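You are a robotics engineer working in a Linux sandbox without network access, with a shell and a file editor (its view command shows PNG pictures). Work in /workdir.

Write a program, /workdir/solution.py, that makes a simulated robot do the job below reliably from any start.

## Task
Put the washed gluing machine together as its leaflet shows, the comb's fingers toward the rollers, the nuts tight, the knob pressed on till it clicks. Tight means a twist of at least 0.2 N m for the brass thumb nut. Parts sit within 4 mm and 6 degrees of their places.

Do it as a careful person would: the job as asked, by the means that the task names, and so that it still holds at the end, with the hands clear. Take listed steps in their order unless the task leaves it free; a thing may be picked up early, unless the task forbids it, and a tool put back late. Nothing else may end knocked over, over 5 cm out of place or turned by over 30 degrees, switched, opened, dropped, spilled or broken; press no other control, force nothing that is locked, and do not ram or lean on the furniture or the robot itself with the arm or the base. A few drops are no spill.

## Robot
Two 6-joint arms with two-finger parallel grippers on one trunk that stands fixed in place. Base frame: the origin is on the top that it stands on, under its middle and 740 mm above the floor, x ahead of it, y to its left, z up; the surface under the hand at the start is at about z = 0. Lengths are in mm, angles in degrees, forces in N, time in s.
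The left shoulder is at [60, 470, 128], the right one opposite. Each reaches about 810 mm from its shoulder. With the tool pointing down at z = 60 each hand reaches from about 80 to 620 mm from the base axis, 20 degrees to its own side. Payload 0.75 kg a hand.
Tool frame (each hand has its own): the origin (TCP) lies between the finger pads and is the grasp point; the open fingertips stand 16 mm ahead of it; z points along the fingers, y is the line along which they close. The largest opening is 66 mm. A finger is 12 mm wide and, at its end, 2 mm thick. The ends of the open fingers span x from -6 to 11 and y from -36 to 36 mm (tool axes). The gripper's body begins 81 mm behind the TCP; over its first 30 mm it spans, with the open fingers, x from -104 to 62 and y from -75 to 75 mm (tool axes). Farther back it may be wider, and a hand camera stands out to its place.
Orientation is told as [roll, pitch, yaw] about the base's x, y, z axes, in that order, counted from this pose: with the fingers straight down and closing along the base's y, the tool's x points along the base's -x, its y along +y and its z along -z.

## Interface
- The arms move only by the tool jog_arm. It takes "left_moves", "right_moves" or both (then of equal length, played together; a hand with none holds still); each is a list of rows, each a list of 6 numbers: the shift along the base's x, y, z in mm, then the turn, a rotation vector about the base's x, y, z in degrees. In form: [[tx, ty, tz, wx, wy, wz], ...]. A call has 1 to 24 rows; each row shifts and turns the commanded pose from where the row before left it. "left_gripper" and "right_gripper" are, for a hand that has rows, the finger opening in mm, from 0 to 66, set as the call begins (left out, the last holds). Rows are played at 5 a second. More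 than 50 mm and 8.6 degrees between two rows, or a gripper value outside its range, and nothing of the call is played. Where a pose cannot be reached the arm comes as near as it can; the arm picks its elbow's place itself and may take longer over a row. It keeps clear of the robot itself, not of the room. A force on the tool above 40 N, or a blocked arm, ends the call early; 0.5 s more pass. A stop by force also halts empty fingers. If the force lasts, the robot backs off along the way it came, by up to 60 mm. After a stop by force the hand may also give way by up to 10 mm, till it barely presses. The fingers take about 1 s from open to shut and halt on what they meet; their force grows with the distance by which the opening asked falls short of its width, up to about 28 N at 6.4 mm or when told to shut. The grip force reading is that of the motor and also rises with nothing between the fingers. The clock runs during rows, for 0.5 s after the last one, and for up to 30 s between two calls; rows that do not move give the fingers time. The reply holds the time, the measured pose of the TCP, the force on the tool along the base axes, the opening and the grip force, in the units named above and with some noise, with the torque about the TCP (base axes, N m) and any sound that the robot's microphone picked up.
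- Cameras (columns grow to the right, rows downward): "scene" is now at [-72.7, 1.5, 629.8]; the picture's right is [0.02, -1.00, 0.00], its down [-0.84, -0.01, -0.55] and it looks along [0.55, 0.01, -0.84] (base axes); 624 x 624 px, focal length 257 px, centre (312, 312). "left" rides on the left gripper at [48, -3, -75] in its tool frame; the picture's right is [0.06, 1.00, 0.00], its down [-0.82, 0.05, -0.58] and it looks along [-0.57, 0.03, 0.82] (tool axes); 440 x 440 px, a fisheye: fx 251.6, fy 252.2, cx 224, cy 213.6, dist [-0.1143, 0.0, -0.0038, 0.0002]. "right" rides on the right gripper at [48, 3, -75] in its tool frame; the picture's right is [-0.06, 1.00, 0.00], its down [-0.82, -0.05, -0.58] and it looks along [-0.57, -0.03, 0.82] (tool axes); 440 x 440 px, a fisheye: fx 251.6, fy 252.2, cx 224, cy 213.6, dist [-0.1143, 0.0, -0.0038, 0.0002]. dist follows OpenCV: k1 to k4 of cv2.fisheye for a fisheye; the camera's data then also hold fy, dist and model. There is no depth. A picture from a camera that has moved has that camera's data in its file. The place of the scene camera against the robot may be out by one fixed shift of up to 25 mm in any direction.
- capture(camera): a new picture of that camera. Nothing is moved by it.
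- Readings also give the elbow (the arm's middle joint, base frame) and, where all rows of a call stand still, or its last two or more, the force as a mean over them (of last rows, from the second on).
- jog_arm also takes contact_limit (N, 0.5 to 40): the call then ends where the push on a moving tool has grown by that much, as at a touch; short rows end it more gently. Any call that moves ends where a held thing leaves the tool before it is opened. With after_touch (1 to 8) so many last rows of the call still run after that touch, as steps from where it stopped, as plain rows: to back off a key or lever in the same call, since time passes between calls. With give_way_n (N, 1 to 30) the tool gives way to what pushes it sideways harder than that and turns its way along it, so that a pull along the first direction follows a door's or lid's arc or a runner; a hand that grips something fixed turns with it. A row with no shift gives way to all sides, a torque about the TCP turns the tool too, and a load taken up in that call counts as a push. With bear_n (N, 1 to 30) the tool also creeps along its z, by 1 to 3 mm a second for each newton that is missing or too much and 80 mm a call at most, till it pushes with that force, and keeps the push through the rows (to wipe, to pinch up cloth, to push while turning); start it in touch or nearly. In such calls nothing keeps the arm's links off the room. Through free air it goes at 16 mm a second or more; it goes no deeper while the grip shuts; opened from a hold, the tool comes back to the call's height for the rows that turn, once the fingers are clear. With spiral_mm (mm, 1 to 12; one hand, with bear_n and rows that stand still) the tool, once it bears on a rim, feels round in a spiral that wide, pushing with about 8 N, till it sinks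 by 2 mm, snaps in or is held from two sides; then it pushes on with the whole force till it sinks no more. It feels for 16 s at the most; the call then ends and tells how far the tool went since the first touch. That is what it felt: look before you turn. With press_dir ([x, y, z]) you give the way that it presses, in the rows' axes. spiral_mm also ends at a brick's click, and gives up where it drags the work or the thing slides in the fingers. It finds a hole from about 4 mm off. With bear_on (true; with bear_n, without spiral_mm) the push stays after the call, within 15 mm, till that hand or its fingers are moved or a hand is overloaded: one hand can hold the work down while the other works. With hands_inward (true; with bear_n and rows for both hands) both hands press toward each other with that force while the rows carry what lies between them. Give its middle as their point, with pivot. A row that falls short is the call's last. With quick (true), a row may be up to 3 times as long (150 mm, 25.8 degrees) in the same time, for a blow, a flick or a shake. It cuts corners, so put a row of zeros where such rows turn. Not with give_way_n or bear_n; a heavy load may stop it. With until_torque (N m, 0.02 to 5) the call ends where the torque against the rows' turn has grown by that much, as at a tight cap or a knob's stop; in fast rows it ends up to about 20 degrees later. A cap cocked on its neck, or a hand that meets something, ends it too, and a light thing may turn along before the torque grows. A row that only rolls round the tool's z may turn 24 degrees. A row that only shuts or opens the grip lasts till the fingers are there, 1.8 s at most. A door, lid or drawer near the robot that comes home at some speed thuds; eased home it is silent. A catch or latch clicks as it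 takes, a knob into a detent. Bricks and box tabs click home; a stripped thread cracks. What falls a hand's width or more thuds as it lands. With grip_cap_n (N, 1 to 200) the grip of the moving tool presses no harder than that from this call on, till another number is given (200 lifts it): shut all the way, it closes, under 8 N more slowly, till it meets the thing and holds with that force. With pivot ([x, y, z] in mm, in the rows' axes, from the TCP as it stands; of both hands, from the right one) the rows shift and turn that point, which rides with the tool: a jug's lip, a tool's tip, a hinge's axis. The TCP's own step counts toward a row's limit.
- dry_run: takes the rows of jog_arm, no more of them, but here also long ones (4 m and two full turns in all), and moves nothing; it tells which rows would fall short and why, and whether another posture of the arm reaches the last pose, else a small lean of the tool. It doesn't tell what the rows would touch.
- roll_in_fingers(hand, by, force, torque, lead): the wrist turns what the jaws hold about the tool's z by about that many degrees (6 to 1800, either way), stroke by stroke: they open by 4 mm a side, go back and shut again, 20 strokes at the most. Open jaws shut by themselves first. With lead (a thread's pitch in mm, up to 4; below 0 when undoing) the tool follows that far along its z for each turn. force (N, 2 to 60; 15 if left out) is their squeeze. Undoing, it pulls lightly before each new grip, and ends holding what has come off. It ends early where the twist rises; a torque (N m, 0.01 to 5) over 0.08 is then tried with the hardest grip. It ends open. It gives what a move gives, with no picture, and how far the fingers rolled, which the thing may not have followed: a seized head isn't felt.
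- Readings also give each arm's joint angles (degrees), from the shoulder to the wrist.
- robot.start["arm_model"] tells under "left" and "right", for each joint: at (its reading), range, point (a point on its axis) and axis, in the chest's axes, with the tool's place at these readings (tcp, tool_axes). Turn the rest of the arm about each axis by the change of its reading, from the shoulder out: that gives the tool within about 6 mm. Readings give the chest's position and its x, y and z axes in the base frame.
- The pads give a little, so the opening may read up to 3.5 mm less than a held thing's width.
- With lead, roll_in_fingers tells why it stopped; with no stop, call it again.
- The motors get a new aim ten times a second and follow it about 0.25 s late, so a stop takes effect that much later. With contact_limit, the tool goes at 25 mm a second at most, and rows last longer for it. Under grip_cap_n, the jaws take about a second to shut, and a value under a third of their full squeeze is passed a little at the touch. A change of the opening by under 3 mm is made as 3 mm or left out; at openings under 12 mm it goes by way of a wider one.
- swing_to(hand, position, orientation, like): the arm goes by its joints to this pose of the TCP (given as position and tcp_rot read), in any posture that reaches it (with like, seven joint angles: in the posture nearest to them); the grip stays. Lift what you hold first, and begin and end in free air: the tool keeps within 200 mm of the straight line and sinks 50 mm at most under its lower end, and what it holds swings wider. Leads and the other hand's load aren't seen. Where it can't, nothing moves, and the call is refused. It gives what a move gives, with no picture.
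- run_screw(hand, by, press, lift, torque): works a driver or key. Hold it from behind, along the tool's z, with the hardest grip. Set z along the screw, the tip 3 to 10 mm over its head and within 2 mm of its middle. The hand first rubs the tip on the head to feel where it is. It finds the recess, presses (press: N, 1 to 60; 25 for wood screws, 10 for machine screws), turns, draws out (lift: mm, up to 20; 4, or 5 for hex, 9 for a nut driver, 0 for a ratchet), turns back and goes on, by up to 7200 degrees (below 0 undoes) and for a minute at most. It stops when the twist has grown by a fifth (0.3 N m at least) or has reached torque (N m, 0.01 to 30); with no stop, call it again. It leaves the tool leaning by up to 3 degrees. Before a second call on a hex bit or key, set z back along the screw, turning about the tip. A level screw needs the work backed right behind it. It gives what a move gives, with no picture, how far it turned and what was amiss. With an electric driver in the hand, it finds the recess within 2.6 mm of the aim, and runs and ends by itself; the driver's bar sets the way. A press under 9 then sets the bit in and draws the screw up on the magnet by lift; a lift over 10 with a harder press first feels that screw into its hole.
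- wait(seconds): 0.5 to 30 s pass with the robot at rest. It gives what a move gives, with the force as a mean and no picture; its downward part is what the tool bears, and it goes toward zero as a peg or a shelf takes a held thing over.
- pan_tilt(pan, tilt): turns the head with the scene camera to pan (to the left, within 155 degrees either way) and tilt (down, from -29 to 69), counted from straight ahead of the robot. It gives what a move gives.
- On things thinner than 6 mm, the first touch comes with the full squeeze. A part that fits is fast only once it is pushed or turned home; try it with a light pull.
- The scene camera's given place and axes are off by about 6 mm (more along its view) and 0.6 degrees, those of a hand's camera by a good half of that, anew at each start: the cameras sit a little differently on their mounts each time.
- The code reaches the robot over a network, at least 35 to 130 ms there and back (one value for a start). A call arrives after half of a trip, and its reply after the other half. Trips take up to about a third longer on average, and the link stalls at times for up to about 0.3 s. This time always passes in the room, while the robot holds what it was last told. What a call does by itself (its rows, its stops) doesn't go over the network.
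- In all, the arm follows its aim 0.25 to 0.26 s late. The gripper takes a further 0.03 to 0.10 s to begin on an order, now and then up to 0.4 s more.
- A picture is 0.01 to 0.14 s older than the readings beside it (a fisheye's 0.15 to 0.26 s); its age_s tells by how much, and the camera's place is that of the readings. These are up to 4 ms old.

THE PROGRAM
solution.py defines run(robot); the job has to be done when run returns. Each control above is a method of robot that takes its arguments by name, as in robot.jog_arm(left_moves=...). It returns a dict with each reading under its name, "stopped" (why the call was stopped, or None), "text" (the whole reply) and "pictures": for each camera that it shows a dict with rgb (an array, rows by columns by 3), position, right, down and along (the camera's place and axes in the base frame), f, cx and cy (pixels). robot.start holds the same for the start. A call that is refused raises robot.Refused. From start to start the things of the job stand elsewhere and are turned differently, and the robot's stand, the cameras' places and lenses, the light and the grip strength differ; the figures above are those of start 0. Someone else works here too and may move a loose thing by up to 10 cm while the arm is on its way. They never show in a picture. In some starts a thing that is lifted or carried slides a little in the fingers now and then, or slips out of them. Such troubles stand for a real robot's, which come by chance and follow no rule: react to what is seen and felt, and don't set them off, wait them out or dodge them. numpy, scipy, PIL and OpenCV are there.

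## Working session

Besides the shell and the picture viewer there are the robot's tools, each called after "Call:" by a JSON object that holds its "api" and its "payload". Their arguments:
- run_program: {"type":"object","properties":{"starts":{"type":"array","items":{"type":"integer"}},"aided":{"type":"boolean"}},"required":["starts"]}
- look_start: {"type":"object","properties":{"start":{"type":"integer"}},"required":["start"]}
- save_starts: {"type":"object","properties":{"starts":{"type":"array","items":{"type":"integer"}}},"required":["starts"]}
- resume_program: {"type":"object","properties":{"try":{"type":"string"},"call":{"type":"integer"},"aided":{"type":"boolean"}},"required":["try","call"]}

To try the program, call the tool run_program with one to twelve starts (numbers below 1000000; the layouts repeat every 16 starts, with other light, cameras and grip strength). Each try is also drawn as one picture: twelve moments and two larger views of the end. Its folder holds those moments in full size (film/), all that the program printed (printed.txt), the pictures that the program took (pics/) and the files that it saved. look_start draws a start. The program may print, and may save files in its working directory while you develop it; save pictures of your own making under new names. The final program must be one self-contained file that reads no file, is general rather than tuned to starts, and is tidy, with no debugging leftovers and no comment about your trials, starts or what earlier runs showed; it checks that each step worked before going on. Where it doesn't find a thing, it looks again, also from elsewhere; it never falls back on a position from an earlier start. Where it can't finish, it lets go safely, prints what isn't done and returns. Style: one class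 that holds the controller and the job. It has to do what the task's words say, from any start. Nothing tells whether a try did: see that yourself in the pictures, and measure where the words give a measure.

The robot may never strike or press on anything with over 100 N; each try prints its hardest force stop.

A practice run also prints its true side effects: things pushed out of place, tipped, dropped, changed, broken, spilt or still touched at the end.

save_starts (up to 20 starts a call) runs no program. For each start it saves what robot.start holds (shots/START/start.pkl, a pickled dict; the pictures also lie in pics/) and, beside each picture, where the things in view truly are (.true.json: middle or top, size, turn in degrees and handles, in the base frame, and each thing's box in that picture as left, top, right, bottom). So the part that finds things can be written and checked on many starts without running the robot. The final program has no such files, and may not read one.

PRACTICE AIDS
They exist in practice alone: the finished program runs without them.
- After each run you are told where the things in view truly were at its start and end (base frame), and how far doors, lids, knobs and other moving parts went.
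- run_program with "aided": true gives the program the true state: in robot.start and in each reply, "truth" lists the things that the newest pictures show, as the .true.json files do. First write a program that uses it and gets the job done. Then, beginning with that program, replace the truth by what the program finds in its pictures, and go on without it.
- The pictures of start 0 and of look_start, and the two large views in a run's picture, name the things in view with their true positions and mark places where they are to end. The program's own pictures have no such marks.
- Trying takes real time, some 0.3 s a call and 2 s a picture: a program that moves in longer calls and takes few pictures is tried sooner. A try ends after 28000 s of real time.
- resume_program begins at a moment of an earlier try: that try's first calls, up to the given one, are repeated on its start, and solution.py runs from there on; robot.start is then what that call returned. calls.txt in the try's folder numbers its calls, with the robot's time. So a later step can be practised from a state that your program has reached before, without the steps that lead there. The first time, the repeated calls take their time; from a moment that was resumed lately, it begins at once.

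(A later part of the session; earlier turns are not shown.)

```bash
cd /workdir && wc -l src/*.py dev/*.py && cat src/10_geometry.py src/20_models.py
```

```text
   260 src/10_geometry.py
   110 src/20_models.py
   270 src/30_vision.py
   108 src/35_detect.py
    59 src/40_table.py
   130 src/45_plan.py
   332 src/50_control.py
   199 src/60_handle.py
    22 dev/ba.py
    41 dev/bot.py
    29 dev/cam.py
  1468 dev/core.py
    15 dev/e_id.py
    31 dev/e_ins.py
     7 dev/e_job.py
     9 dev/e_survey.py
   130 dev/eng.py
    55 dev/fit_finger.py
    23 dev/fit_frame.py
    41 dev/fit_kin.py
    42 dev/fit_parts.py
    55 dev/fit_parts2.py
    22 dev/fit_parts3.py
    65 dev/harness.py
    23 dev/init_frame.py
    36 dev/kin.py
    30 dev/lib.py
    13 dev/mont.py
    18 dev/t1.py
    11 dev/t2.py
     9 dev/t3.py
     5 dev/t_31.py
    30 dev/t_col.py
    15 dev/t_det.py
    14 dev/t_det2.py
    29 dev/t_id.py
     4 dev/t_id2.py
    19 dev/t_id3.py
    34 dev/t_id4.py
    17 dev/t_knob.py
     5 dev/t_lab.py
    25 dev/t_light.py
     8 dev/t_pics.py
    15 dev/t_plan.py
    13 dev/t_plan2.py
     7 dev/t_plan3.py
    13 dev/t_s11.py
    24 dev/t_way.py
    16 dev/t_way2.py
    12 dev/t_way3.py
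    14 dev/truth.py
    12 dev/v.py
  3994 total
"""Put the gluing machine together with two soft arms and their cameras.

Lengths are in mm and angles in degrees.  Poses are 4 x 4 matrices; "world" is the robot's base
frame, "machine" has its origin on the table under the middle slots, x to the rear, y to the left.
"""
import functools
import itertools
import math
from types import SimpleNamespace as Record

import cv2
import numpy as np
from scipy.spatial.transform import Rotation

AXES = np.eye(3)


# ---------------------------------------------------------------------------------- poses

def rigid(rotation, at=(0, 0, 0)):
    matrix = np.eye(4)
    matrix[:3, :3], matrix[:3, 3] = rotation, at
    return matrix


def spin(axis, angle):
    """Rotation matrix about the x (0), y (1) or z (2) axis."""
    c, s = math.cos(math.radians(angle)), math.sin(math.radians(angle))
    return np.array((((1, 0, 0), (0, c, -s), (0, s, c)), ((c, 0, s), (0, 1, 0), (-s, 0, c)),
                     ((c, -s, 0), (s, c, 0), (0, 0, 1)))[axis])


def pose(x=0, y=0, z=0, roll=0, pitch=0, yaw=0):
    return rigid(spin(2, yaw) @ spin(1, pitch) @ spin(0, roll), (x, y, z))


def inverse(matrix):
    return rigid(matrix[:3, :3].T, -matrix[:3, 3] @ matrix[:3, :3])


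def carry(matrix, points):
    return points @ matrix[:3, :3].T + matrix[:3, 3]


def twist(step):
    """The pose made of a shift and a rotation vector."""
    return rigid(Rotation.from_rotvec(step[3:], degrees=True).as_matrix(), step[:3])


def between(first, second):
    """Shift and rotation vector, in the outer axes, that lead from one pose to another."""
    turn = Rotation.from_matrix(second[:3, :3] @ first[:3, :3].T).as_rotvec(degrees=True)
    return np.r_[second[:3, 3] - first[:3, 3], turn]


def moved(matrix, step):
    """The pose shifted, and turned about its own origin, in the outer axes."""
    return rigid(twist(step)[:3, :3] @ matrix[:3, :3], matrix[:3, 3] + step[:3])


def lifted(matrix, height):
    return rigid(matrix[:3, :3], matrix[:3, 3] + (0, 0, height))


def norm(vector):
    return np.linalg.norm(vector, axis=-1)


def unit(vector):
    return vector / norm(vector)[..., None]


def spread(sigmas, rotation=AXES):
    """Covariance of a small pose change whose deviations are given along the rotation's axes."""
    both = np.kron(np.eye(2), rotation)
    return both @ np.diag(np.square(sigmas)) @ both.T


# ---------------------------------------------------------------------------------- the arms

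SHOULDERS = {"left": np.array((60., 470, 128)), "right": np.array((60., -470, 128))}
UPPER_ARM, FOREARM, HAND = 305.94, 300.0, 199.8
JOINT_RANGE = np.array(((-135, -62, 14, -100, 14, -168), (135, 78, 150, 100, 121, 168)))
FRICTION = np.array((0.28, 0.55, 0.42, 0.12, 0.15, 0.28))  # how far each joint trails its aim
TIP = np.array((3.9, 0, 15.2))  # middle of the fingertips, tool axes
DOWN = pose(pitch=180)


def limbs(hand, q):
    """Elbow, wrist and tool pose at these joint angles."""
    upper = spin(2, q[0]) @ spin(1, q[1])
    fore = upper @ spin(1, q[2])
    elbow = SHOULDERS[hand] + UPPER_ARM * upper[:, 2]
    wrist = elbow + FOREARM * fore[:, 2]
    rotation = fore @ spin(2, q[3]) @ spin(1, q[4]) @ spin(2, q[5])
    return elbow, wrist, rigid(rotation, wrist + HAND * rotation[:, 2])


def forward(hand, q):
    return limbs(hand, q)[2]


def joints(hand, tool):
    """Elbow-up joint angles for a tool pose; out of reach, those of the stretched arm."""
    x, y, z = tool[:3, 3] - HAND * tool[:3, 2] - SHOULDERS[hand]
    cosine = (x * x + y * y + z * z - UPPER_ARM ** 2 - FOREARM ** 2) / (2 * UPPER_ARM * FOREARM)
    bend = math.acos(min(max(cosine, -1), 1))
    lean = math.atan2(math.hypot(x, y), z) - math.atan2(
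        FOREARM * math.sin(bend), UPPER_ARM + FOREARM * math.cos(bend))
    arm = np.degrees((math.atan2(y, x), lean, bend))
    m = (spin(2, arm[0]) @ spin(1, arm[1] + arm[2])).T @ tool[:3, :3]
    return np.r_[arm, np.degrees((math.atan2(m[1, 2], m[0, 2]), math.acos(min(m[2, 2], 1)),
                                  math.atan2(m[2, 1], -m[2, 0])))]


def in_range(q):
    return bool(np.all((q > JOINT_RANGE[0]) & (q < JOINT_RANGE[1])))


def flexed(q, errors):
    """True joint angles from the motors' readings: offsets plus give under the hand's weight."""
    a, b, c, d = np.radians((q[1], q[1] + q[2], q[3], q[4]))
    weight = (0, math.sin(a) + math.sin(b), math.sin(b), -math.sin(b) * math.sin(c) * math.sin(d),
              math.sin(b) * math.cos(c) * math.cos(d) + math.cos(b) * math.sin(d), 0)
    return q + errors[:6] + errors[6:12] * weight


def finger_section(z, gap):
    """Corners of one finger's cross-section at this z of the tool."""
    back = TIP[2] - z
    near = np.interp(back, (0, 59, 67), (8.7, 20.5, 31.5))
    inner, outer = gap / 2 + 0.1 * back, gap / 2 + min(2.1 + 0.44 * back, 28)
    far = max(-1 - 0.366 * back, -28)
    return np.array(((far, inner, z), (near, inner, z), (near, outer, z), (far, outer, z)))


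def grid(*spans, step):
    """Points on the surface of a box."""
    ticks = [np.linspace(a, b, int((b - a) / step) + 2) for a, b in spans]
    points = np.stack(np.meshgrid(*ticks), -1).reshape(-1, len(spans))
    return points[(np.abs(points[..., None] - np.array(spans)) < 1e-6).any((1, 2))]


HAND_BODY = np.vstack([grid(*box, step=7) for box in (
    ((-24, 26), (-76, 76), (-116, -74)), ((-105, -56), (-23, 23), (-138, -96)),
    ((33, 63), (-14, 14), (-98, -66)))] + [grid((-40, 40), (-35, 35), (-235, -116), step=14)])


@functools.lru_cache(None)
def hand_points(gap):
    """Points all over the gripper, in tool axes."""
    points = [HAND_BODY]
    for z in np.r_[TIP[2] + 0.5, 13:-12:-4, -12:-82:-7]:
        (x0, y0, _), _, (x1, y1, _), _ = finger_section(z, gap)
        ring = grid((x0, x1), (y0, y1), step=3.5 if z > -12 else 6)
        points += [np.c_[ring * (1, side), np.full(len(ring), z)] for side in (1, -1)]
    return np.vstack(points)


# ---------------------------------------------------------------------------------- shapes

def across(axis):
    return [a for a in range(3) if a != axis]


def circle(rod, level, count):
    """Points and tangents on a rod's rim; a rod is (axis, a, b, low, high, radius)."""
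    axis, a, b, _, _, radius = rod
    u, v = AXES[across(axis)]
    turn = (np.arange(count)[:, None] + 0.5) * 2 * np.pi / count
    return ((a + radius * np.cos(turn)) * u + (b + radius * np.sin(turn)) * v + level * AXES[axis],
            np.cos(turn) * v - np.sin(turn) * u)


def line(start, end, step):
    count = max(round(norm(end - start) / step), 1)
    return (start + np.outer((np.arange(count) + 0.5) / count, end - start),
            np.tile(unit(end - start), (count, 1)))


def inside(shape, points):
    def within(rod):
        axis, a, b, low, high, radius = rod
        return ((norm(points[:, across(axis)] - (a, b)) < radius)
                & (points[:, axis] > low) & (points[:, axis] < high))

    solid = ((points[:, None] > shape.boxes[..., 0])
             & (points[:, None] < shape.boxes[..., 1])).all(2).any(1)
    for rod in shape.rods:
        solid |= within(rod)
    for rod in shape.holes:
        solid &= ~within(rod)
    return solid


def make_shape(boxes=(), rods=(), holes=(), lines=(), step=1.5):
    """A solid of boxes and rods less bored holes, with its sharp edges and its convex pieces."""
    def ordered(rod):
        return (*rod[:3], *sorted(rod[3:5]), rod[5])

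    def chunks(low, high):
        ticks = np.linspace(low, high, int((high - low) / 45) + 2)
        return list(zip(ticks, ticks[1:]))

    shape = Record(boxes=np.sort(np.reshape(boxes, (-1, 3, 2)).astype(float)), step=step, pieces=[],
                   rods=[ordered(rod) for rod in rods], holes=[ordered(rod) for rod in holes])
    edges = [line(np.array(a, float), np.array(b, float), step) for a, b in lines]
    for box in shape.boxes:
        corners = np.array(list(itertools.product(*box)))
        edges += [line(a, b, step) for a, b in itertools.combinations(corners, 2)
                  if np.count_nonzero(a != b) == 1]
        shape.pieces += [np.array(list(itertools.product(*spans)))
                         for spans in itertools.product(*(chunks(*span) for span in box))]
    for rod in shape.rods + shape.holes:
        edges += [circle(rod, end, max(round(6.3 * rod[5] / step), 8)) for end in rod[3:5]]
    for rod in shape.rods:
        shape.pieces += [np.vstack([circle(rod, end, 16)[0] for end in ends])
                         for ends in chunks(*rod[3:5])]
    points, tangents = map(np.vstack, zip(*edges))
    u = unit(np.cross(tangents, (0.53, 0.31, 0.79)))
    v = np.cross(tangents, u)
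    filled = sum(inside(shape, points + 0.25 * (math.cos(t) * u + math.sin(t) * v)).astype(int)
                 for t in np.arange(16) * np.pi / 8)
    sharp = (filled % 16 > 0) & (np.abs(filled - 8) > 1)
    shape.points, shape.tangents = points[sharp], tangents[sharp]
    return shape


def outline(shape, eye):
    """Edge points and tangents of a shape, with the rods' contours as seen from the eye."""
    edges = [(shape.points, shape.tangents)]
    for axis, a, b, low, high, radius in shape.rods:
        u, v = AXES[across(axis)]
        da, db = eye @ u - a, eye @ v - b
        for side in (1, -1):
            turn = math.atan2(db, da) + side * math.acos(min(radius / math.hypot(da, db), 1))
            foot = (a + radius * math.cos(turn)) * u + (b + radius * math.sin(turn)) * v
            edges.append(line(foot + low * AXES[axis], foot + high * AXES[axis], shape.step))
    return map(np.vstack, zip(*edges))


def hidden(shape, eye, points, shrink=0.15):
    """Which points the shape hides from the eye."""
    ray = points - eye
    ray[np.abs(ray) < 1e-9] = 1e-9
    mask = np.zeros(len(points), bool)
    for box in shape.boxes:
        near, far = (box[:, 0] + shrink - eye) / ray, (box[:, 1] - shrink - eye) / ray
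        enter, leave = np.minimum(near, far).max(1), np.maximum(near, far).min(1)
        mask |= (enter < leave) & (enter < 1) & (leave > 0)
    for axis, a, b, low, high, radius in shape.rods:
        flat, offset = ray[:, across(axis)], eye[across(axis)] - (a, b)
        square, mixed = (flat * flat).sum(1), flat @ offset
        root = np.sqrt(np.maximum(mixed ** 2 - square * (offset @ offset - (radius - shrink) ** 2), 0))
        near, far = (np.array([[low + shrink], [high - shrink]]) - eye[axis]) / ray[:, axis]
        enter = np.maximum((-mixed - root) / square, np.minimum(near, far))
        leave = np.minimum((root - mixed) / square, np.maximum(near, far))
        mask |= (enter < leave) & (enter < 1) & (leave > 0)
    return mask


# ---------------------------------------------------------------------------------- the machine

SIDES = (1, -1)
PLATE = ((-62, -49.6, 72.3), (-49.6, -42.4, 54.3), (-42.4, -33.8, 72.3), (-33.8, -12.6, 109.6),
         (-12.6, 12.6, 34.3), (12.6, 33.8, 109.6), (33.8, 37.4, 72.3), (37.4, 46.5, 46.3),
         (46.5, 62, 72.3))  # a side plate's columns: from x, to x, top
FRAME = make_shape(
    [(-71.7, 71.7, -124.7, 124.7, 0, 7.3)]
    + [(a, b, 95 * side, 105 * side, 7.3, top) for side in SIDES for a, b, top in PLATE],
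    [(2, x, 100 * side, 109.6, 132, 3) for side in SIDES for x in (-25, 25)], step=2.5)



def make_kind(name, colour, count, shape, plan, rests, grips, flips=(), axis=None, play=(1.5, 1, 1), trim=None, stands=None):
    """A sort of part.  Its own axes are those of the machine when it is in place.

    The plan is its rough width and length from above.  A rest is its height, roll and pitch when it
    lies about, and the play is how far these may be off.  A grip is the point between the fingertips,
    the direction in which they close, and the width.  Flips, and turns about the axis, leave the
    part as it was.
    """
    turns = [np.eye(4)]
    if axis is not None:
        turns = [rigid(spin(axis, angle)) for angle in range(0, 360, 15)]
    for flip in flips:
        turns += [rigid(spin(flip, 180)) @ turn for turn in turns]
    cloud = np.unique(np.vstack(shape.pieces + [shape.points[::4]]).round(1), axis=0)
    coats = [(colour, shape.pieces)]
    if trim:
        thin = [np.sort(np.ptp(piece, axis=0))[1] < 17 and np.abs(piece[:, 1]).max() < trim[1] for piece in shape.pieces]
        coats = [(tint, [piece for piece, flag in zip(shape.pieces, thin) if flag == wanted])
                 for tint, wanted in ((colour, False), (trim[0], True))]
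    return Record(name=name, coats=coats, count=count, shape=shape, plan=plan, grips=grips, axis=axis,
                  rests=[pose(0, 0, *rest) for rest in rests], stands=[pose(0, 0, *rest) for rest in stands or rests], play=play, turns=turns, cloud=cloud, holds=None)


def block(half, grooves):
    """A bearing or a spacer: a core between two flanges, grooved for the shafts."""
    return make_shape(
        [(-12, 12, -5.85, 5.85, -half, half)] + [(-16, 16, 5.85 * s, 9.5 * s, -half, half) for s in SIDES],
        holes=[(1, 0, half * end, -9.5, 9.5, 5.6) for end in grooves],
        lines=[((5.6 * s, -9.5, half * end), (5.6 * s, 9.5, half * end)) for s in SIDES for end in grooves])


def roller(body, shaft, collars, right_end=-112):
    return make_shape(rods=[(1, 0, 0, -70, 70, body), (1, 0, 0, right_end, -70, shaft), (1, 0, 0, 70, 112, shaft)]
                      + [(1, 0, 0, *collar) for collar in collars], step=2)


X, Y, Z = AXES
BEARING = make_kind(
    "bearing", "yellow", 4, block(8, (1,)), (28, 22), [(8, 0, 0), (8, 180, 0)],
    [((0, 0, 0), Y, 19), ((0, 0, -2.6), Y, 19)], (2,), stands=[(8, 0, 0), (8, 180, 0), (16, 0, 90)])
SPACER = make_kind(
    "spacer", "pale", 2, block(21, SIDES), (30, 24), [(21, 0, 0)], [((0, 0, 9), Y, 19)], (0, 2))
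CAP = make_kind(
    "cap bar", "black", 2, make_shape([(-35, 35, -9, 9, -6, 6)], holes=[(2, 25 * s, 0, -6, 6, 4) for s in SIDES]),
    (70, 18), [(6, 0, 0)], [((0, 0, -1), Y, 18)], (0, 2))
NUT = make_kind(
    "nut", "yellow", 4,
    make_shape(rods=[(2, 0, 0, -3.5, 6.5, 13), (2, 0, 0, -6.5, -3.5, 7)], holes=[(2, 0, 0, -6.5, 6.5, 3.7)]),
    (24, 24), [(6.5, 0, 0)], [((0, 0, -3.5), Y, 26)], axis=2)
PAN = make_kind(
    "pan", "pale", 1,
    make_shape([(-34, 34, -80, 80, -14, -12)] + [(32 * s, 34 * s, -80, 80, -12, 14) for s in SIDES]
               + [(-32, 32, 78 * s, 80 * s, -12, 14) for s in SIDES], step=2.5),
    (70, 160), [(14, 0, 0)], [((33, 0, 0), X, 2)], (2,))
BRASS = make_kind(
    "brass roller", "yellow", 1, roller(26, 5, ((86, 90, 8.2), (-90, -86, 8.2), (-114, -112, 8.2)), -128),
    (52, 140), [(38, 0, 0)], [((0, 0, -3), X, 52)], axis=1, play=(5, 2, 1), trim=("shaft", 200), stands=[(26, 0, 0)])
RUBBER = make_kind(
    "rubber roller", "black", 1, roller(16, 5, ((86, 90, 8.2), (-90, -86, 8.2))),
    (32, 140), [(28, 0, 0)], [((0, 0, -3), X, 32)], (2,), axis=1, play=(5, 2, 1), trim=("shaft", 200), stands=[(16, 0, 0)])
STEEL = make_kind(
    "steel roller", "mirror", 1, roller(15, 4, ((90.3, 94.2, 7.3), (-94.2, -90.3, 7.3))),
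    (30, 140), [(27, 0, 0)], [((0, 0, -3), X, 30)], (2,), axis=1, play=(5, 2, 1), trim=("shaft", 200), stands=[(15, 0, 0)])
COMB = make_kind(
    "comb", "mirror", 1,
    make_shape([(-2.65, 2.65, -111, 111, -11, 11)] + [(-6.3, 6.3, 90.2 * s, 93.5 * s, -11, 11) for s in SIDES]
               + [(2.65, 25, y - 3, y + 3, 1, 3) for y in (-54, -27, 27, 54)], step=2),
    (5, 222), [(13, 0, 0), (24, 0, 0), (10, 0, -90), (18, 0, 50), (18, 0, 130)], [((0, 0, -2), X, 5.3), ((10, 0, 2), Y, 60)], play=(6, 3, 10), trim=("blade", 80), stands=[(11, 0, 0), (6.3, 0, -90)])
KNOB = make_kind(
    "knob", "black", 1, make_shape(rods=[(1, 0, 0, -14.5, 14.5, 20.5)], holes=[(1, 0, 0, 0, 14.5, 5.2)]),
    (40, 30), [(29, 0, 0)], [((0, 0, -3), X, 41)], axis=1, play=(3, 3, 1), stands=[(20.5, 0, 0)])
KINDS = (BRASS, RUBBER, STEEL, PAN, COMB, KNOB, CAP, SPACER, BEARING, NUT)


def make_step(kind, seat, gate, back=Z, nudge=(0, 0, 0), drop=0, room=0, lean=57):
    """A part and its seat in the machine.

    It goes in against 'back' and may catch at the gate, so far short of its seat.  Once in, it is
    nudged by so much.  Where the hand has no room at the seat it is let go 'drop' short of it; the
    hand's pose is planned 'room' above it, leaning by no more than 'lean'.
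    """
    hover = max(gate + 25, 155 - seat[2, 3]) if back[2] else gate + 20
    return Record(kind=kind, seat=seat, gate=gate, back=back, hover=hover, nudge=np.array(nudge),
                  drop=drop, room=room, lean=lean)


STEPS = (  # in the leaflet's order
    [make_step(BEARING, pose(0, 100 * s, 42.3), 75.3, nudge=(0, 4 * s, 0), drop=6, room=8) for s in SIDES]
    + [make_step(PAN, pose(0, 0, 21.3), 4), make_step(BRASS, pose(0, 0, 50.3), 8.2),
       make_step(COMB, pose(-46, 0, 65.3), 18), make_step(STEEL, pose(42, 0, 50.3), 29.3, drop=11, room=27)]
    + [make_step(SPACER, pose(0, 100 * s, 71.3), 59.3, nudge=(0, 4 * s, 0)) for s in SIDES]
    + [make_step(RUBBER, pose(0, 0, 92.3), 8.2)]
    + [make_step(BEARING, pose(0, 100 * s, 100.3, roll=180), 17.3) for s in SIDES]
    + [make_step(CAP, pose(0, 100 * s, 115.6), 22.4) for s in SIDES]
    + [make_step(NUT, pose(x, 100 * s, 128.1), 10.4, lean=3) for s in SIDES for x in (25, -25)]
    + [make_step(KNOB, pose(0, -128.5, 50.3), 14, back=-Y)])
```

```bash
cd /workdir && cat src/50_control.py
```

```text
class Assembler:
    """The controller of both arms and the job that they do."""

    class Setback(Exception):
        """A step did not go as planned and has to be taken up again."""

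    def __init__(self, robot):
        self.robot, self.reading = robot, robot.start
        self.arms = [Record(hand=hand, span=slice(3 + 18 * k, 21 + 18 * k), held=None, grasp=None,
                            slack=np.zeros(6), trim=np.zeros(6), parked=False)
                     for k, hand in enumerate(("right", "left"))]
        # What is unknown: the frame's x, y and yaw, then for each arm its joints' offsets, their
        # give under weight and its camera's place.
        self.errors = np.zeros(39)
        self.doubt = np.diag(np.square(np.r_[25, 25, 3, np.tile(
            (1, 1, 1, 3, 3, 3.5, 0, .3, .3, .4, .4, 0, .5, .5, .9, .3, .3, .3), 2)]))
        self.loose, self.fitted = [], []
        self.seen, self.bare, self.pale, self.clutter = np.zeros((4, *MAP_SIZE), bool)
        self.walls = None
        for arm in self.arms:
            arm.aim = self.motors(arm)
            arm.given = inverse(forward(arm.hand, arm.aim)) @ make_view(robot.start["pictures"][arm.hand]).pose

    # ------------------------------------------------------------------ where the arms are

    def motors(self, arm):
        read = self.reading
        return joints(arm.hand, pose(*read[arm.hand + "_position"], *read[arm.hand + "_tcp_rot"]) @ DOWN)

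    def angles(self, arm):
        return flexed(self.motors(arm), self.errors[arm.span]) + arm.trim

    def tool(self, arm):
        return forward(arm.hand, self.angles(arm))

    def gap(self, arm):
        return self.reading[arm.hand + "_finger_gap"]

    def machine(self, errors=None):
        x, y, yaw = (self.errors if errors is None else errors)[:3]
        return pose(x, y, yaw=yaw)

    # ------------------------------------------------------------------ moving

    def play(self, arm, aims, gap=None, **options):
        """Send the arm's motors through these joint aims, one to a row."""
        tools = [forward(arm.hand, aim) for aim in (arm.aim, *aims)]
        rows = [between(a, b).tolist() for a, b in zip(tools, tools[1:])]
        if gap is not None:
            options[arm.hand + "_gripper"] = float(np.clip(gap, 0, 66))
        arm.parked = False
        for first in range(0, len(rows), 24):
            self.reading = self.robot.jog_arm(**{arm.hand + "_moves": rows[first:first + 24]}, **options)
            for aim in aims[first:first + 24]:
                arm.aim, arm.slack = aim, np.clip(arm.slack + aim - arm.aim, -FRICTION, FRICTION)
            if self.reading["stopped"]:
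                self.anchor(arm)
                raise self.Setback(f"the {arm.hand} arm stopped: {self.reading['stopped']}")

    def anchor(self, arm):
        """After a stop the robot takes the measured pose for its command."""
        arm.aim, arm.slack = self.motors(arm), np.zeros(6)

    def follow(self, arm, path, pace=30, rest=1, **options):
        """From free air, move through true joint angles at a pace in mm to a row, allowing for friction."""
        path = np.array([self.angles(arm), *path])
        dense = np.vstack([np.linspace(a, b, 12) for a, b in zip(path, path[1:])])
        tools = [forward(arm.hand, q) for q in dense]
        steps = np.array([between(a, b) for a, b in zip(tools, tools[1:])])
        effort = np.maximum(norm(steps[:, :3]) / pace, norm(steps[:, 3:]) / 6.5)
        effort = np.r_[0, np.cumsum(np.maximum(effort, np.abs(np.diff(dense, axis=0)).max(1) / 9))]
        count = int(effort[-1]) + 1 + 2 * (effort[-1] > 1.5)
        speed = np.minimum(np.minimum(np.arange(count), np.arange(count)[::-1]) / 3 + 1 / 3, 1)
        aims, last, slack = [], path[0], arm.slack
        for done in np.cumsum(speed) / speed.sum() * effort[-1]:
            q = np.array([np.interp(done, effort, column) for column in dense.T])
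            last, slack = q, np.clip(slack + 4 * (q - last), -FRICTION, FRICTION)
            aims.append(q - path[0] + arm.aim - arm.slack + slack)
        self.play(arm, aims + aims[-1:] * rest, **options)

    def glide(self, arm, goal, pace=12, **options):
        """Move the tool along a straight line."""
        start = self.tool(arm)
        step = between(start, goal)
        shares = np.linspace(0, 1, int(norm(step[:3]) / 15) + 2)[1:]
        self.follow(arm, [joints(arm.hand, moved(start, step * share)) for share in shares], pace, **options)

    def trace(self, arm, offsets, **options):
        """Take the command, unturned, through these offsets from where it is."""
        command = forward(arm.hand, arm.aim)
        self.play(arm, [joints(arm.hand, rigid(command[:3, :3], command[:3, 3] + offset))
                        for offset in offsets], **options)

    def shift(self, arm, offset, pace=5, **options):
        count = int(norm(offset) / pace) + 1
        self.trace(arm, np.outer(np.arange(1, count + 1) / count, offset), **options)

    def line_up(self, arm, goal, point, back, within=0.6, first=None):
        """Bring a point of the tool to where a pose has it, ready to go on straight against 'back'.

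        Each try comes in by the same loop, which takes up the joints' slack in the same way, so
        that what it misses by can be made good in the next.
        """
        out = unit((goal[:3, 3] - SHOULDERS[arm.hand]) * (1, 1, 0))
        loop = np.outer((12, 12, 12, 12, 8, 4, 0), back) + np.outer((0, 1, 1, 0, 0, 0, 0), 6 * np.cross(Z, out) - 7 * out)
        for attempt in range(5):
            miss = carry(goal, point) - carry(self.tool(arm), point)
            turn = between(self.tool(arm), goal)[3:]
            if attempt and norm(np.cross(miss, back)) < within + 0.1 * attempt and abs(miss @ back) < 2.5:
                break
            if attempt == 0 and first is not None:
                miss = first
            command = forward(arm.hand, arm.aim)
            if attempt == 1 and norm(turn) > 0.7:
                command = moved(command, np.r_[carry(command, point) - carry(moved(command, np.r_[0, 0, 0, turn]), point), turn])
            self.play(arm, [joints(arm.hand, moved(command, np.r_[miss + offset, 0, 0, 0])) for offset in loop])
        self.note('line_up', attempt, miss, turn)

    def fingers(self, arm, gap, **options):
        self.play(arm, [arm.aim] * 2, gap, **options)

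    # ------------------------------------------------------------------ keeping clear

    def standing(self):
        """Shapes and poses of the frame and of what has been fitted to it."""
        return [(FRAME, self.machine())] + [(part.kind.shape, self.machine() @ part.seat) for part in self.fitted]

    def terrain(self, skip=None):
        """Height maps of all that stands on the table: with a tight, a fair and a wide margin."""
        heights = np.float32(14 * cv2.morphologyEx(np.uint8(self.clutter), cv2.MORPH_OPEN, np.ones((9, 9))))
        for shape, place in self.standing() + [(p.kind.shape, p.pose) for p in self.loose if p is not skip]:
            stamp(heights, shape, place)
        tight, fair, wide = (cv2.dilate(heights, disc(margin)) for margin in (2, 6, 12))
        bare = cv2.morphologyEx(np.uint8(self.bare), cv2.MORPH_CLOSE, np.ones((15, 15)))
        space = cv2.distanceTransform(np.uint8(bare & (heights == 0) & (self.walls > 70)), cv2.DIST_L2, 5)
        return Record(tight=tight, fair=fair, wide=wide, walls=self.walls, space=space)

    def body(self, arm, gap=None):
        """Points of the gripper and of what it holds, in tool axes."""
        points = hand_points(self.gap(arm) if gap is None else gap)
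        if arm.held:
            points = np.vstack((points, carry(arm.grasp, arm.held.cloud)))
        return points

    def find_way(self, arm, goal, gap=None):
        """A path of joint angles through free air to a pose, over whatever lies in between; or None."""
        def raised(q, height, radii=(0, 600)):
            tool = forward(arm.hand, q)
            tool = lifted(tool, max(height - carry(tool, points)[:, 2].min() - TIP[2], 0))
            *out, up = tool[:3, 3] - HAND * tool[:3, 2] - SHOULDERS[arm.hand]
            radius = min(np.clip(norm(out), *radii), math.sqrt(max(598 ** 2 - up ** 2, 1)))
            tool[:2, 3] += np.array(out) * (radius / norm(out) - 1)
            return np.clip(joints(arm.hand, tool), *JOINT_RANGE)

        def rooms(path, heights):
            return np.array([room(arm.hand, q, points, heights, terrain.walls) for a, b in zip(path, path[1:])
                             for q in np.linspace(a, b, int(np.abs(b - a).max() / 1.5) + 2)])

        terrain = self.terrain()
        points = np.vstack([self.body(arm, g) for g in {self.gap(arm), self.gap(arm) if gap is None else gap}])
        start, end = self.angles(arm), joints(arm.hand, goal)
        ends = [rooms((q, q), terrain.wide)[0] for q in (start, end)]
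        best = np.inf, None
        for radii, height in itertools.product(((0, 600), (300, 460), (370, 370), (290, 290)), (0, 100, 170, 210, 260)):
            path = [start, raised(start, height), raised(start, height, radii),
                    raised(end, height, radii), raised(end, height), end]
            lack = np.maximum(18 - rooms(path, terrain.wide), 0)
            best = min(best, (lack @ lack + height / 2, path), key=lambda pair: pair[0])
            if lack.max() <= max(18 - min(ends), 0) < 12:
                break
        margins = rooms(best[1], terrain.tight)
        return best[1][1:] if margins.min() >= min(0, margins[0] - 3) else None

    def travel(self, arm, goal, gap=None, path=None):
        """Take the tool to a pose, with the other arm out of the way."""
        for other in self.arms:
            if other is not arm and goal is not PARKED[arm.hand]:
                self.park(other)
        path = path or self.find_way(arm, goal, gap)
        if path is None:
            raise self.Setback(f"no free way for the {arm.hand} arm")
        self.follow(arm, path, 24 if arm.held else 34, rest=2, gap=gap)
        arm.trim = np.zeros(6)

    def park(self, arm):
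        if not arm.parked:
            self.travel(arm, PARKED[arm.hand])
            arm.parked = True

    # ------------------------------------------------------------------ looking

    def camera(self, arm, errors, motors):
        mount = arm.mount @ twist(errors[arm.span][12:])
        return forward(arm.hand, flexed(motors, errors[arm.span])) @ mount

    def look(self, arm, lost=False):
        """A hand camera's view.  Where the frame shows in it, it also teaches the calibration."""
        mount = arm.mount @ twist(self.errors[arm.span][12:])
        view = make_view(self.robot.capture(camera=arm.hand)["pictures"][arm.hand], (mount, self.gap(arm)), arm.mat)
        motors = joints(arm.hand, view.pose @ inverse(arm.given))
        view.pose = self.camera(arm, self.errors, motors)
        view.hand = arm.hand
        view.motors = motors
        others = self.standing()[1:] + [(part.kind.shape, part.pose) for part in self.loose]
        if arm.held:
            others.append((arm.held.shape, view.pose @ inverse(mount) @ arm.grasp))

        def apparent(errors):
            return view.pose @ inverse(self.camera(arm, errors, motors)) @ self.machine(errors)

        machine = self.machine()
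        slopes = np.zeros((6, len(self.errors)))
        for k in np.r_[0:3, arm.span]:
            slopes[:, k] = between(machine, apparent(self.errors + 0.01 * np.eye(len(self.errors))[k])) / 0.01
        jitter = slopes[:, arm.span][:, 12:] * (0.5, 0.5, 0.5, 0.12, 0.12, 0.12)
        doubt = slopes @ self.doubt @ slopes.T + jitter @ jitter.T
        fit = fit_edges(view, FRAME, machine, doubt, others, (9, 6, 4, 2.5))
        if lost and fit.score < 0.6:
            fit = find_frame(view, machine, doubt)
        view.fit = fit
        view.sees_frame = fit.length > 60 and fit.score > 0.45
        if view.sees_frame:
            gain = self.doubt @ slopes.T @ np.linalg.inv(doubt)
            left = np.linalg.inv(fit.information / 2 + np.linalg.inv(doubt))
            self.errors = self.errors + gain @ between(machine, fit.pose)
            self.doubt = self.doubt - gain @ (doubt - left) @ gain.T
            view.pose = self.machine() @ inverse(fit.pose) @ view.pose
        view.tool = view.pose @ inverse(arm.mount @ twist(self.errors[arm.span][12:]))
        arm.trim = joints(arm.hand, view.tool) - flexed(motors, self.errors[arm.span])
        return view

    def look_at(self, arm, point, distance, yaw=0, pitch=0, lost=False):
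        """View a point from about this distance, with the hand turned as nearly so as can be."""
        terrain, points = self.terrain(), self.body(arm, 66)
        sight = arm.mount[:3, 3] + distance * spin(1, -13)[:, 2]
        out = point - SHOULDERS[arm.hand]
        lean = np.r_[unit(out[:2]) @ spin(2, -90)[:2, :2].T, 0]
        for tilt, turn in sorted(itertools.product((0, 12, 24, 36, 48, -12, -24, -36), range(-180, 180, 30)),
                                 key=lambda pair: abs(pair[0]) + abs(pair[1]) / 3):
            tool = twist(np.r_[0, 0, 0, lean * tilt]) @ pose(pitch=pitch, yaw=yaw + turn) @ DOWN
            tool[:3, 3] = point - tool[:3, :3] @ sight
            q = joints(arm.hand, tool)
            if in_range(q) and room(arm.hand, q, points, terrain.wide, terrain.walls) > 20:
                path = self.find_way(arm, tool, 66)
                if path is not None:
                    self.travel(arm, tool, 66, path)
                    return self.look(arm, lost)
        return None

    def chart(self, view, parts=None):
        """Note where a view shows the bare table, walls, and things other than these parts."""
        rows, columns = np.indices(np.array(MAP_SIZE) // 2) * 2 + 0.5
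        points = np.stack((rows + MAP_CORNER[0], columns + MAP_CORNER[1], 0 * rows), -1)
        places, slant = project(view, points), norm(points - view.pose[:3, 3]) / view.pose[2, 3]

        def charted(mask, most=2.2):
            return np.kron(sample(mask, places) & (slant < most), np.ones((2, 2), bool))

        green = np.any([view.free & False] + blobs(view.tints == MAT, 400), 0)
        self.seen |= charted(view.tints > BURNT)
        self.bare |= charted(green)
        self.pale |= charted(np.isin(view.tints, (PALE, DIM)))
        self.walls = wall_distance(self.pale & ~self.bare | ~self.seen, self.bare, self.machine())
        if parts is not None:
            known = np.any([silhouette(view, shape, place, 4) for shape, place in self.standing() + parts], 0)
            self.clutter &= ~charted(view.tints == MAT)
            self.clutter |= charted((view.tints > MAT) & ~known, 1.25)

    def scan(self, view, centre, radius, kinds=KINDS):
        """Bring the list of loose parts up to date round a place.  Gives what this view shows there."""
        def rank(part):
            return (part.quality - 0.7) * part.shown * math.sqrt(part.scale)

        middle_y = self.machine()[1, 3]
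        fits = [fit for fit in find_parts(view, kinds, centre, radius, self.standing())
                if on_table(carry(fit.pose, fit.kind.cloud), self.walls) and fit.pose[1, 3] < middle_y + 440]
        news = list(fits)
        for part in list(self.loose):
            now = judge(view, part.kind, Record(pose=part.pose, score=0, length=0))
            rivals = [fit for fit in news if (fit.mask & now.mask).sum() > 0.4 * min(fit.mask.sum(), now.mask.sum())
                      or fit.kind is part.kind and norm(between(fit.pose, part.pose)[:3]) < 0.5 * min(fit.kind.plan) + 10]
            gone = now.shown > 0.7 and now.inner < -0.35 and norm(part.pose[:2, 3] - centre[:2]) < radius
            if gone or any(rank(fit) > 0.8 * rank(part) for fit in rivals):
                self.loose = [other for other in self.loose if other is not part]
            else:
                news = [fit for fit in news if not any(fit is rival for rival in rivals)]
        self.loose += news
        self.chart(view, [(part.kind.shape, part.pose) for part in self.loose + fits])
        return fits

    def survey(self, distance=290, yaw=0, kinds=KINDS):
        """Look the table over for loose parts."""
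        middle_y = self.machine()[1, 3]
        spots = np.stack(np.meshgrid(np.arange(0, 640, 30), np.arange(-600, middle_y + 420, 30), 10.), -1).reshape(-1, 3)
        inward = np.abs(carry(inverse(self.machine()), spots)[:, :2]) - (60, 110)
        spots = spots[[on_table(spot[None], self.walls) for spot in spots] & (inward > 0).any(1)]
        for arm in self.arms[::-1]:
            while True:
                mine = spots[(spots[:, 1] > middle_y + 60) == (arm.hand == "left")]
                crowd = (np.abs(mine[:, None] - spots) < (0.3 * distance, 0.5 * distance, 1)).all(2).sum(1)
                if not len(mine) or crowd.max() < 3:
                    break
                point = mine[crowd.argmax()]
                view = self.look_at(arm, point, distance, yaw)
                done = norm(spots - point) < 50
                if view:
                    self.scan(view, point, 0.75 * distance, kinds)
                    clear = cv2.erode(np.uint8(view.free), disc(18)) & view.open
                    done |= (norm(spots - point) < 0.7 * distance) & (sample(clear, project(view, spots)) > 0)
                spots = spots[~done]

    def get_bearings(self):
        """Find the frame and the free table, and calibrate both arms on the frame."""
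        view = make_view(self.robot.start["pictures"]["scene"])
        red = blobs(cv2.dilate(np.uint8(view.tints == RED), disc(2)), 500)[0]
        fit = find_frame(view, pose(*on_level(view, middle(red), 25)[:2]), spread((20, 20, 20, 1.5, 1.5, 6)))
        self.errors[:2] = fit.pose[:2, 3]
        view.pose = self.machine() @ inverse(fit.pose) @ view.pose
        self.chart(view)
        for arm in self.arms:
            view = make_view(self.robot.start["pictures"][arm.hand])
            arm.mat, arm.mount = view.mat, fit_fingers(view, arm.given, self.gap(arm))[0]
        for arm in self.arms:
            side = 1 if arm.hand == "left" else -1
            for k, (distance, yaw, pitch, y) in enumerate(
                    ((320, 0, 0, 30), (300, -70, -15, 20), (250, 30, 0, 80), (330, -60, -35, 0))):
                view = self.look_at(arm, carry(self.machine(), np.array((0, side * y, 20))), distance,
                                    side * yaw, pitch, lost=True)
                if view:
                    self.chart(view)
```

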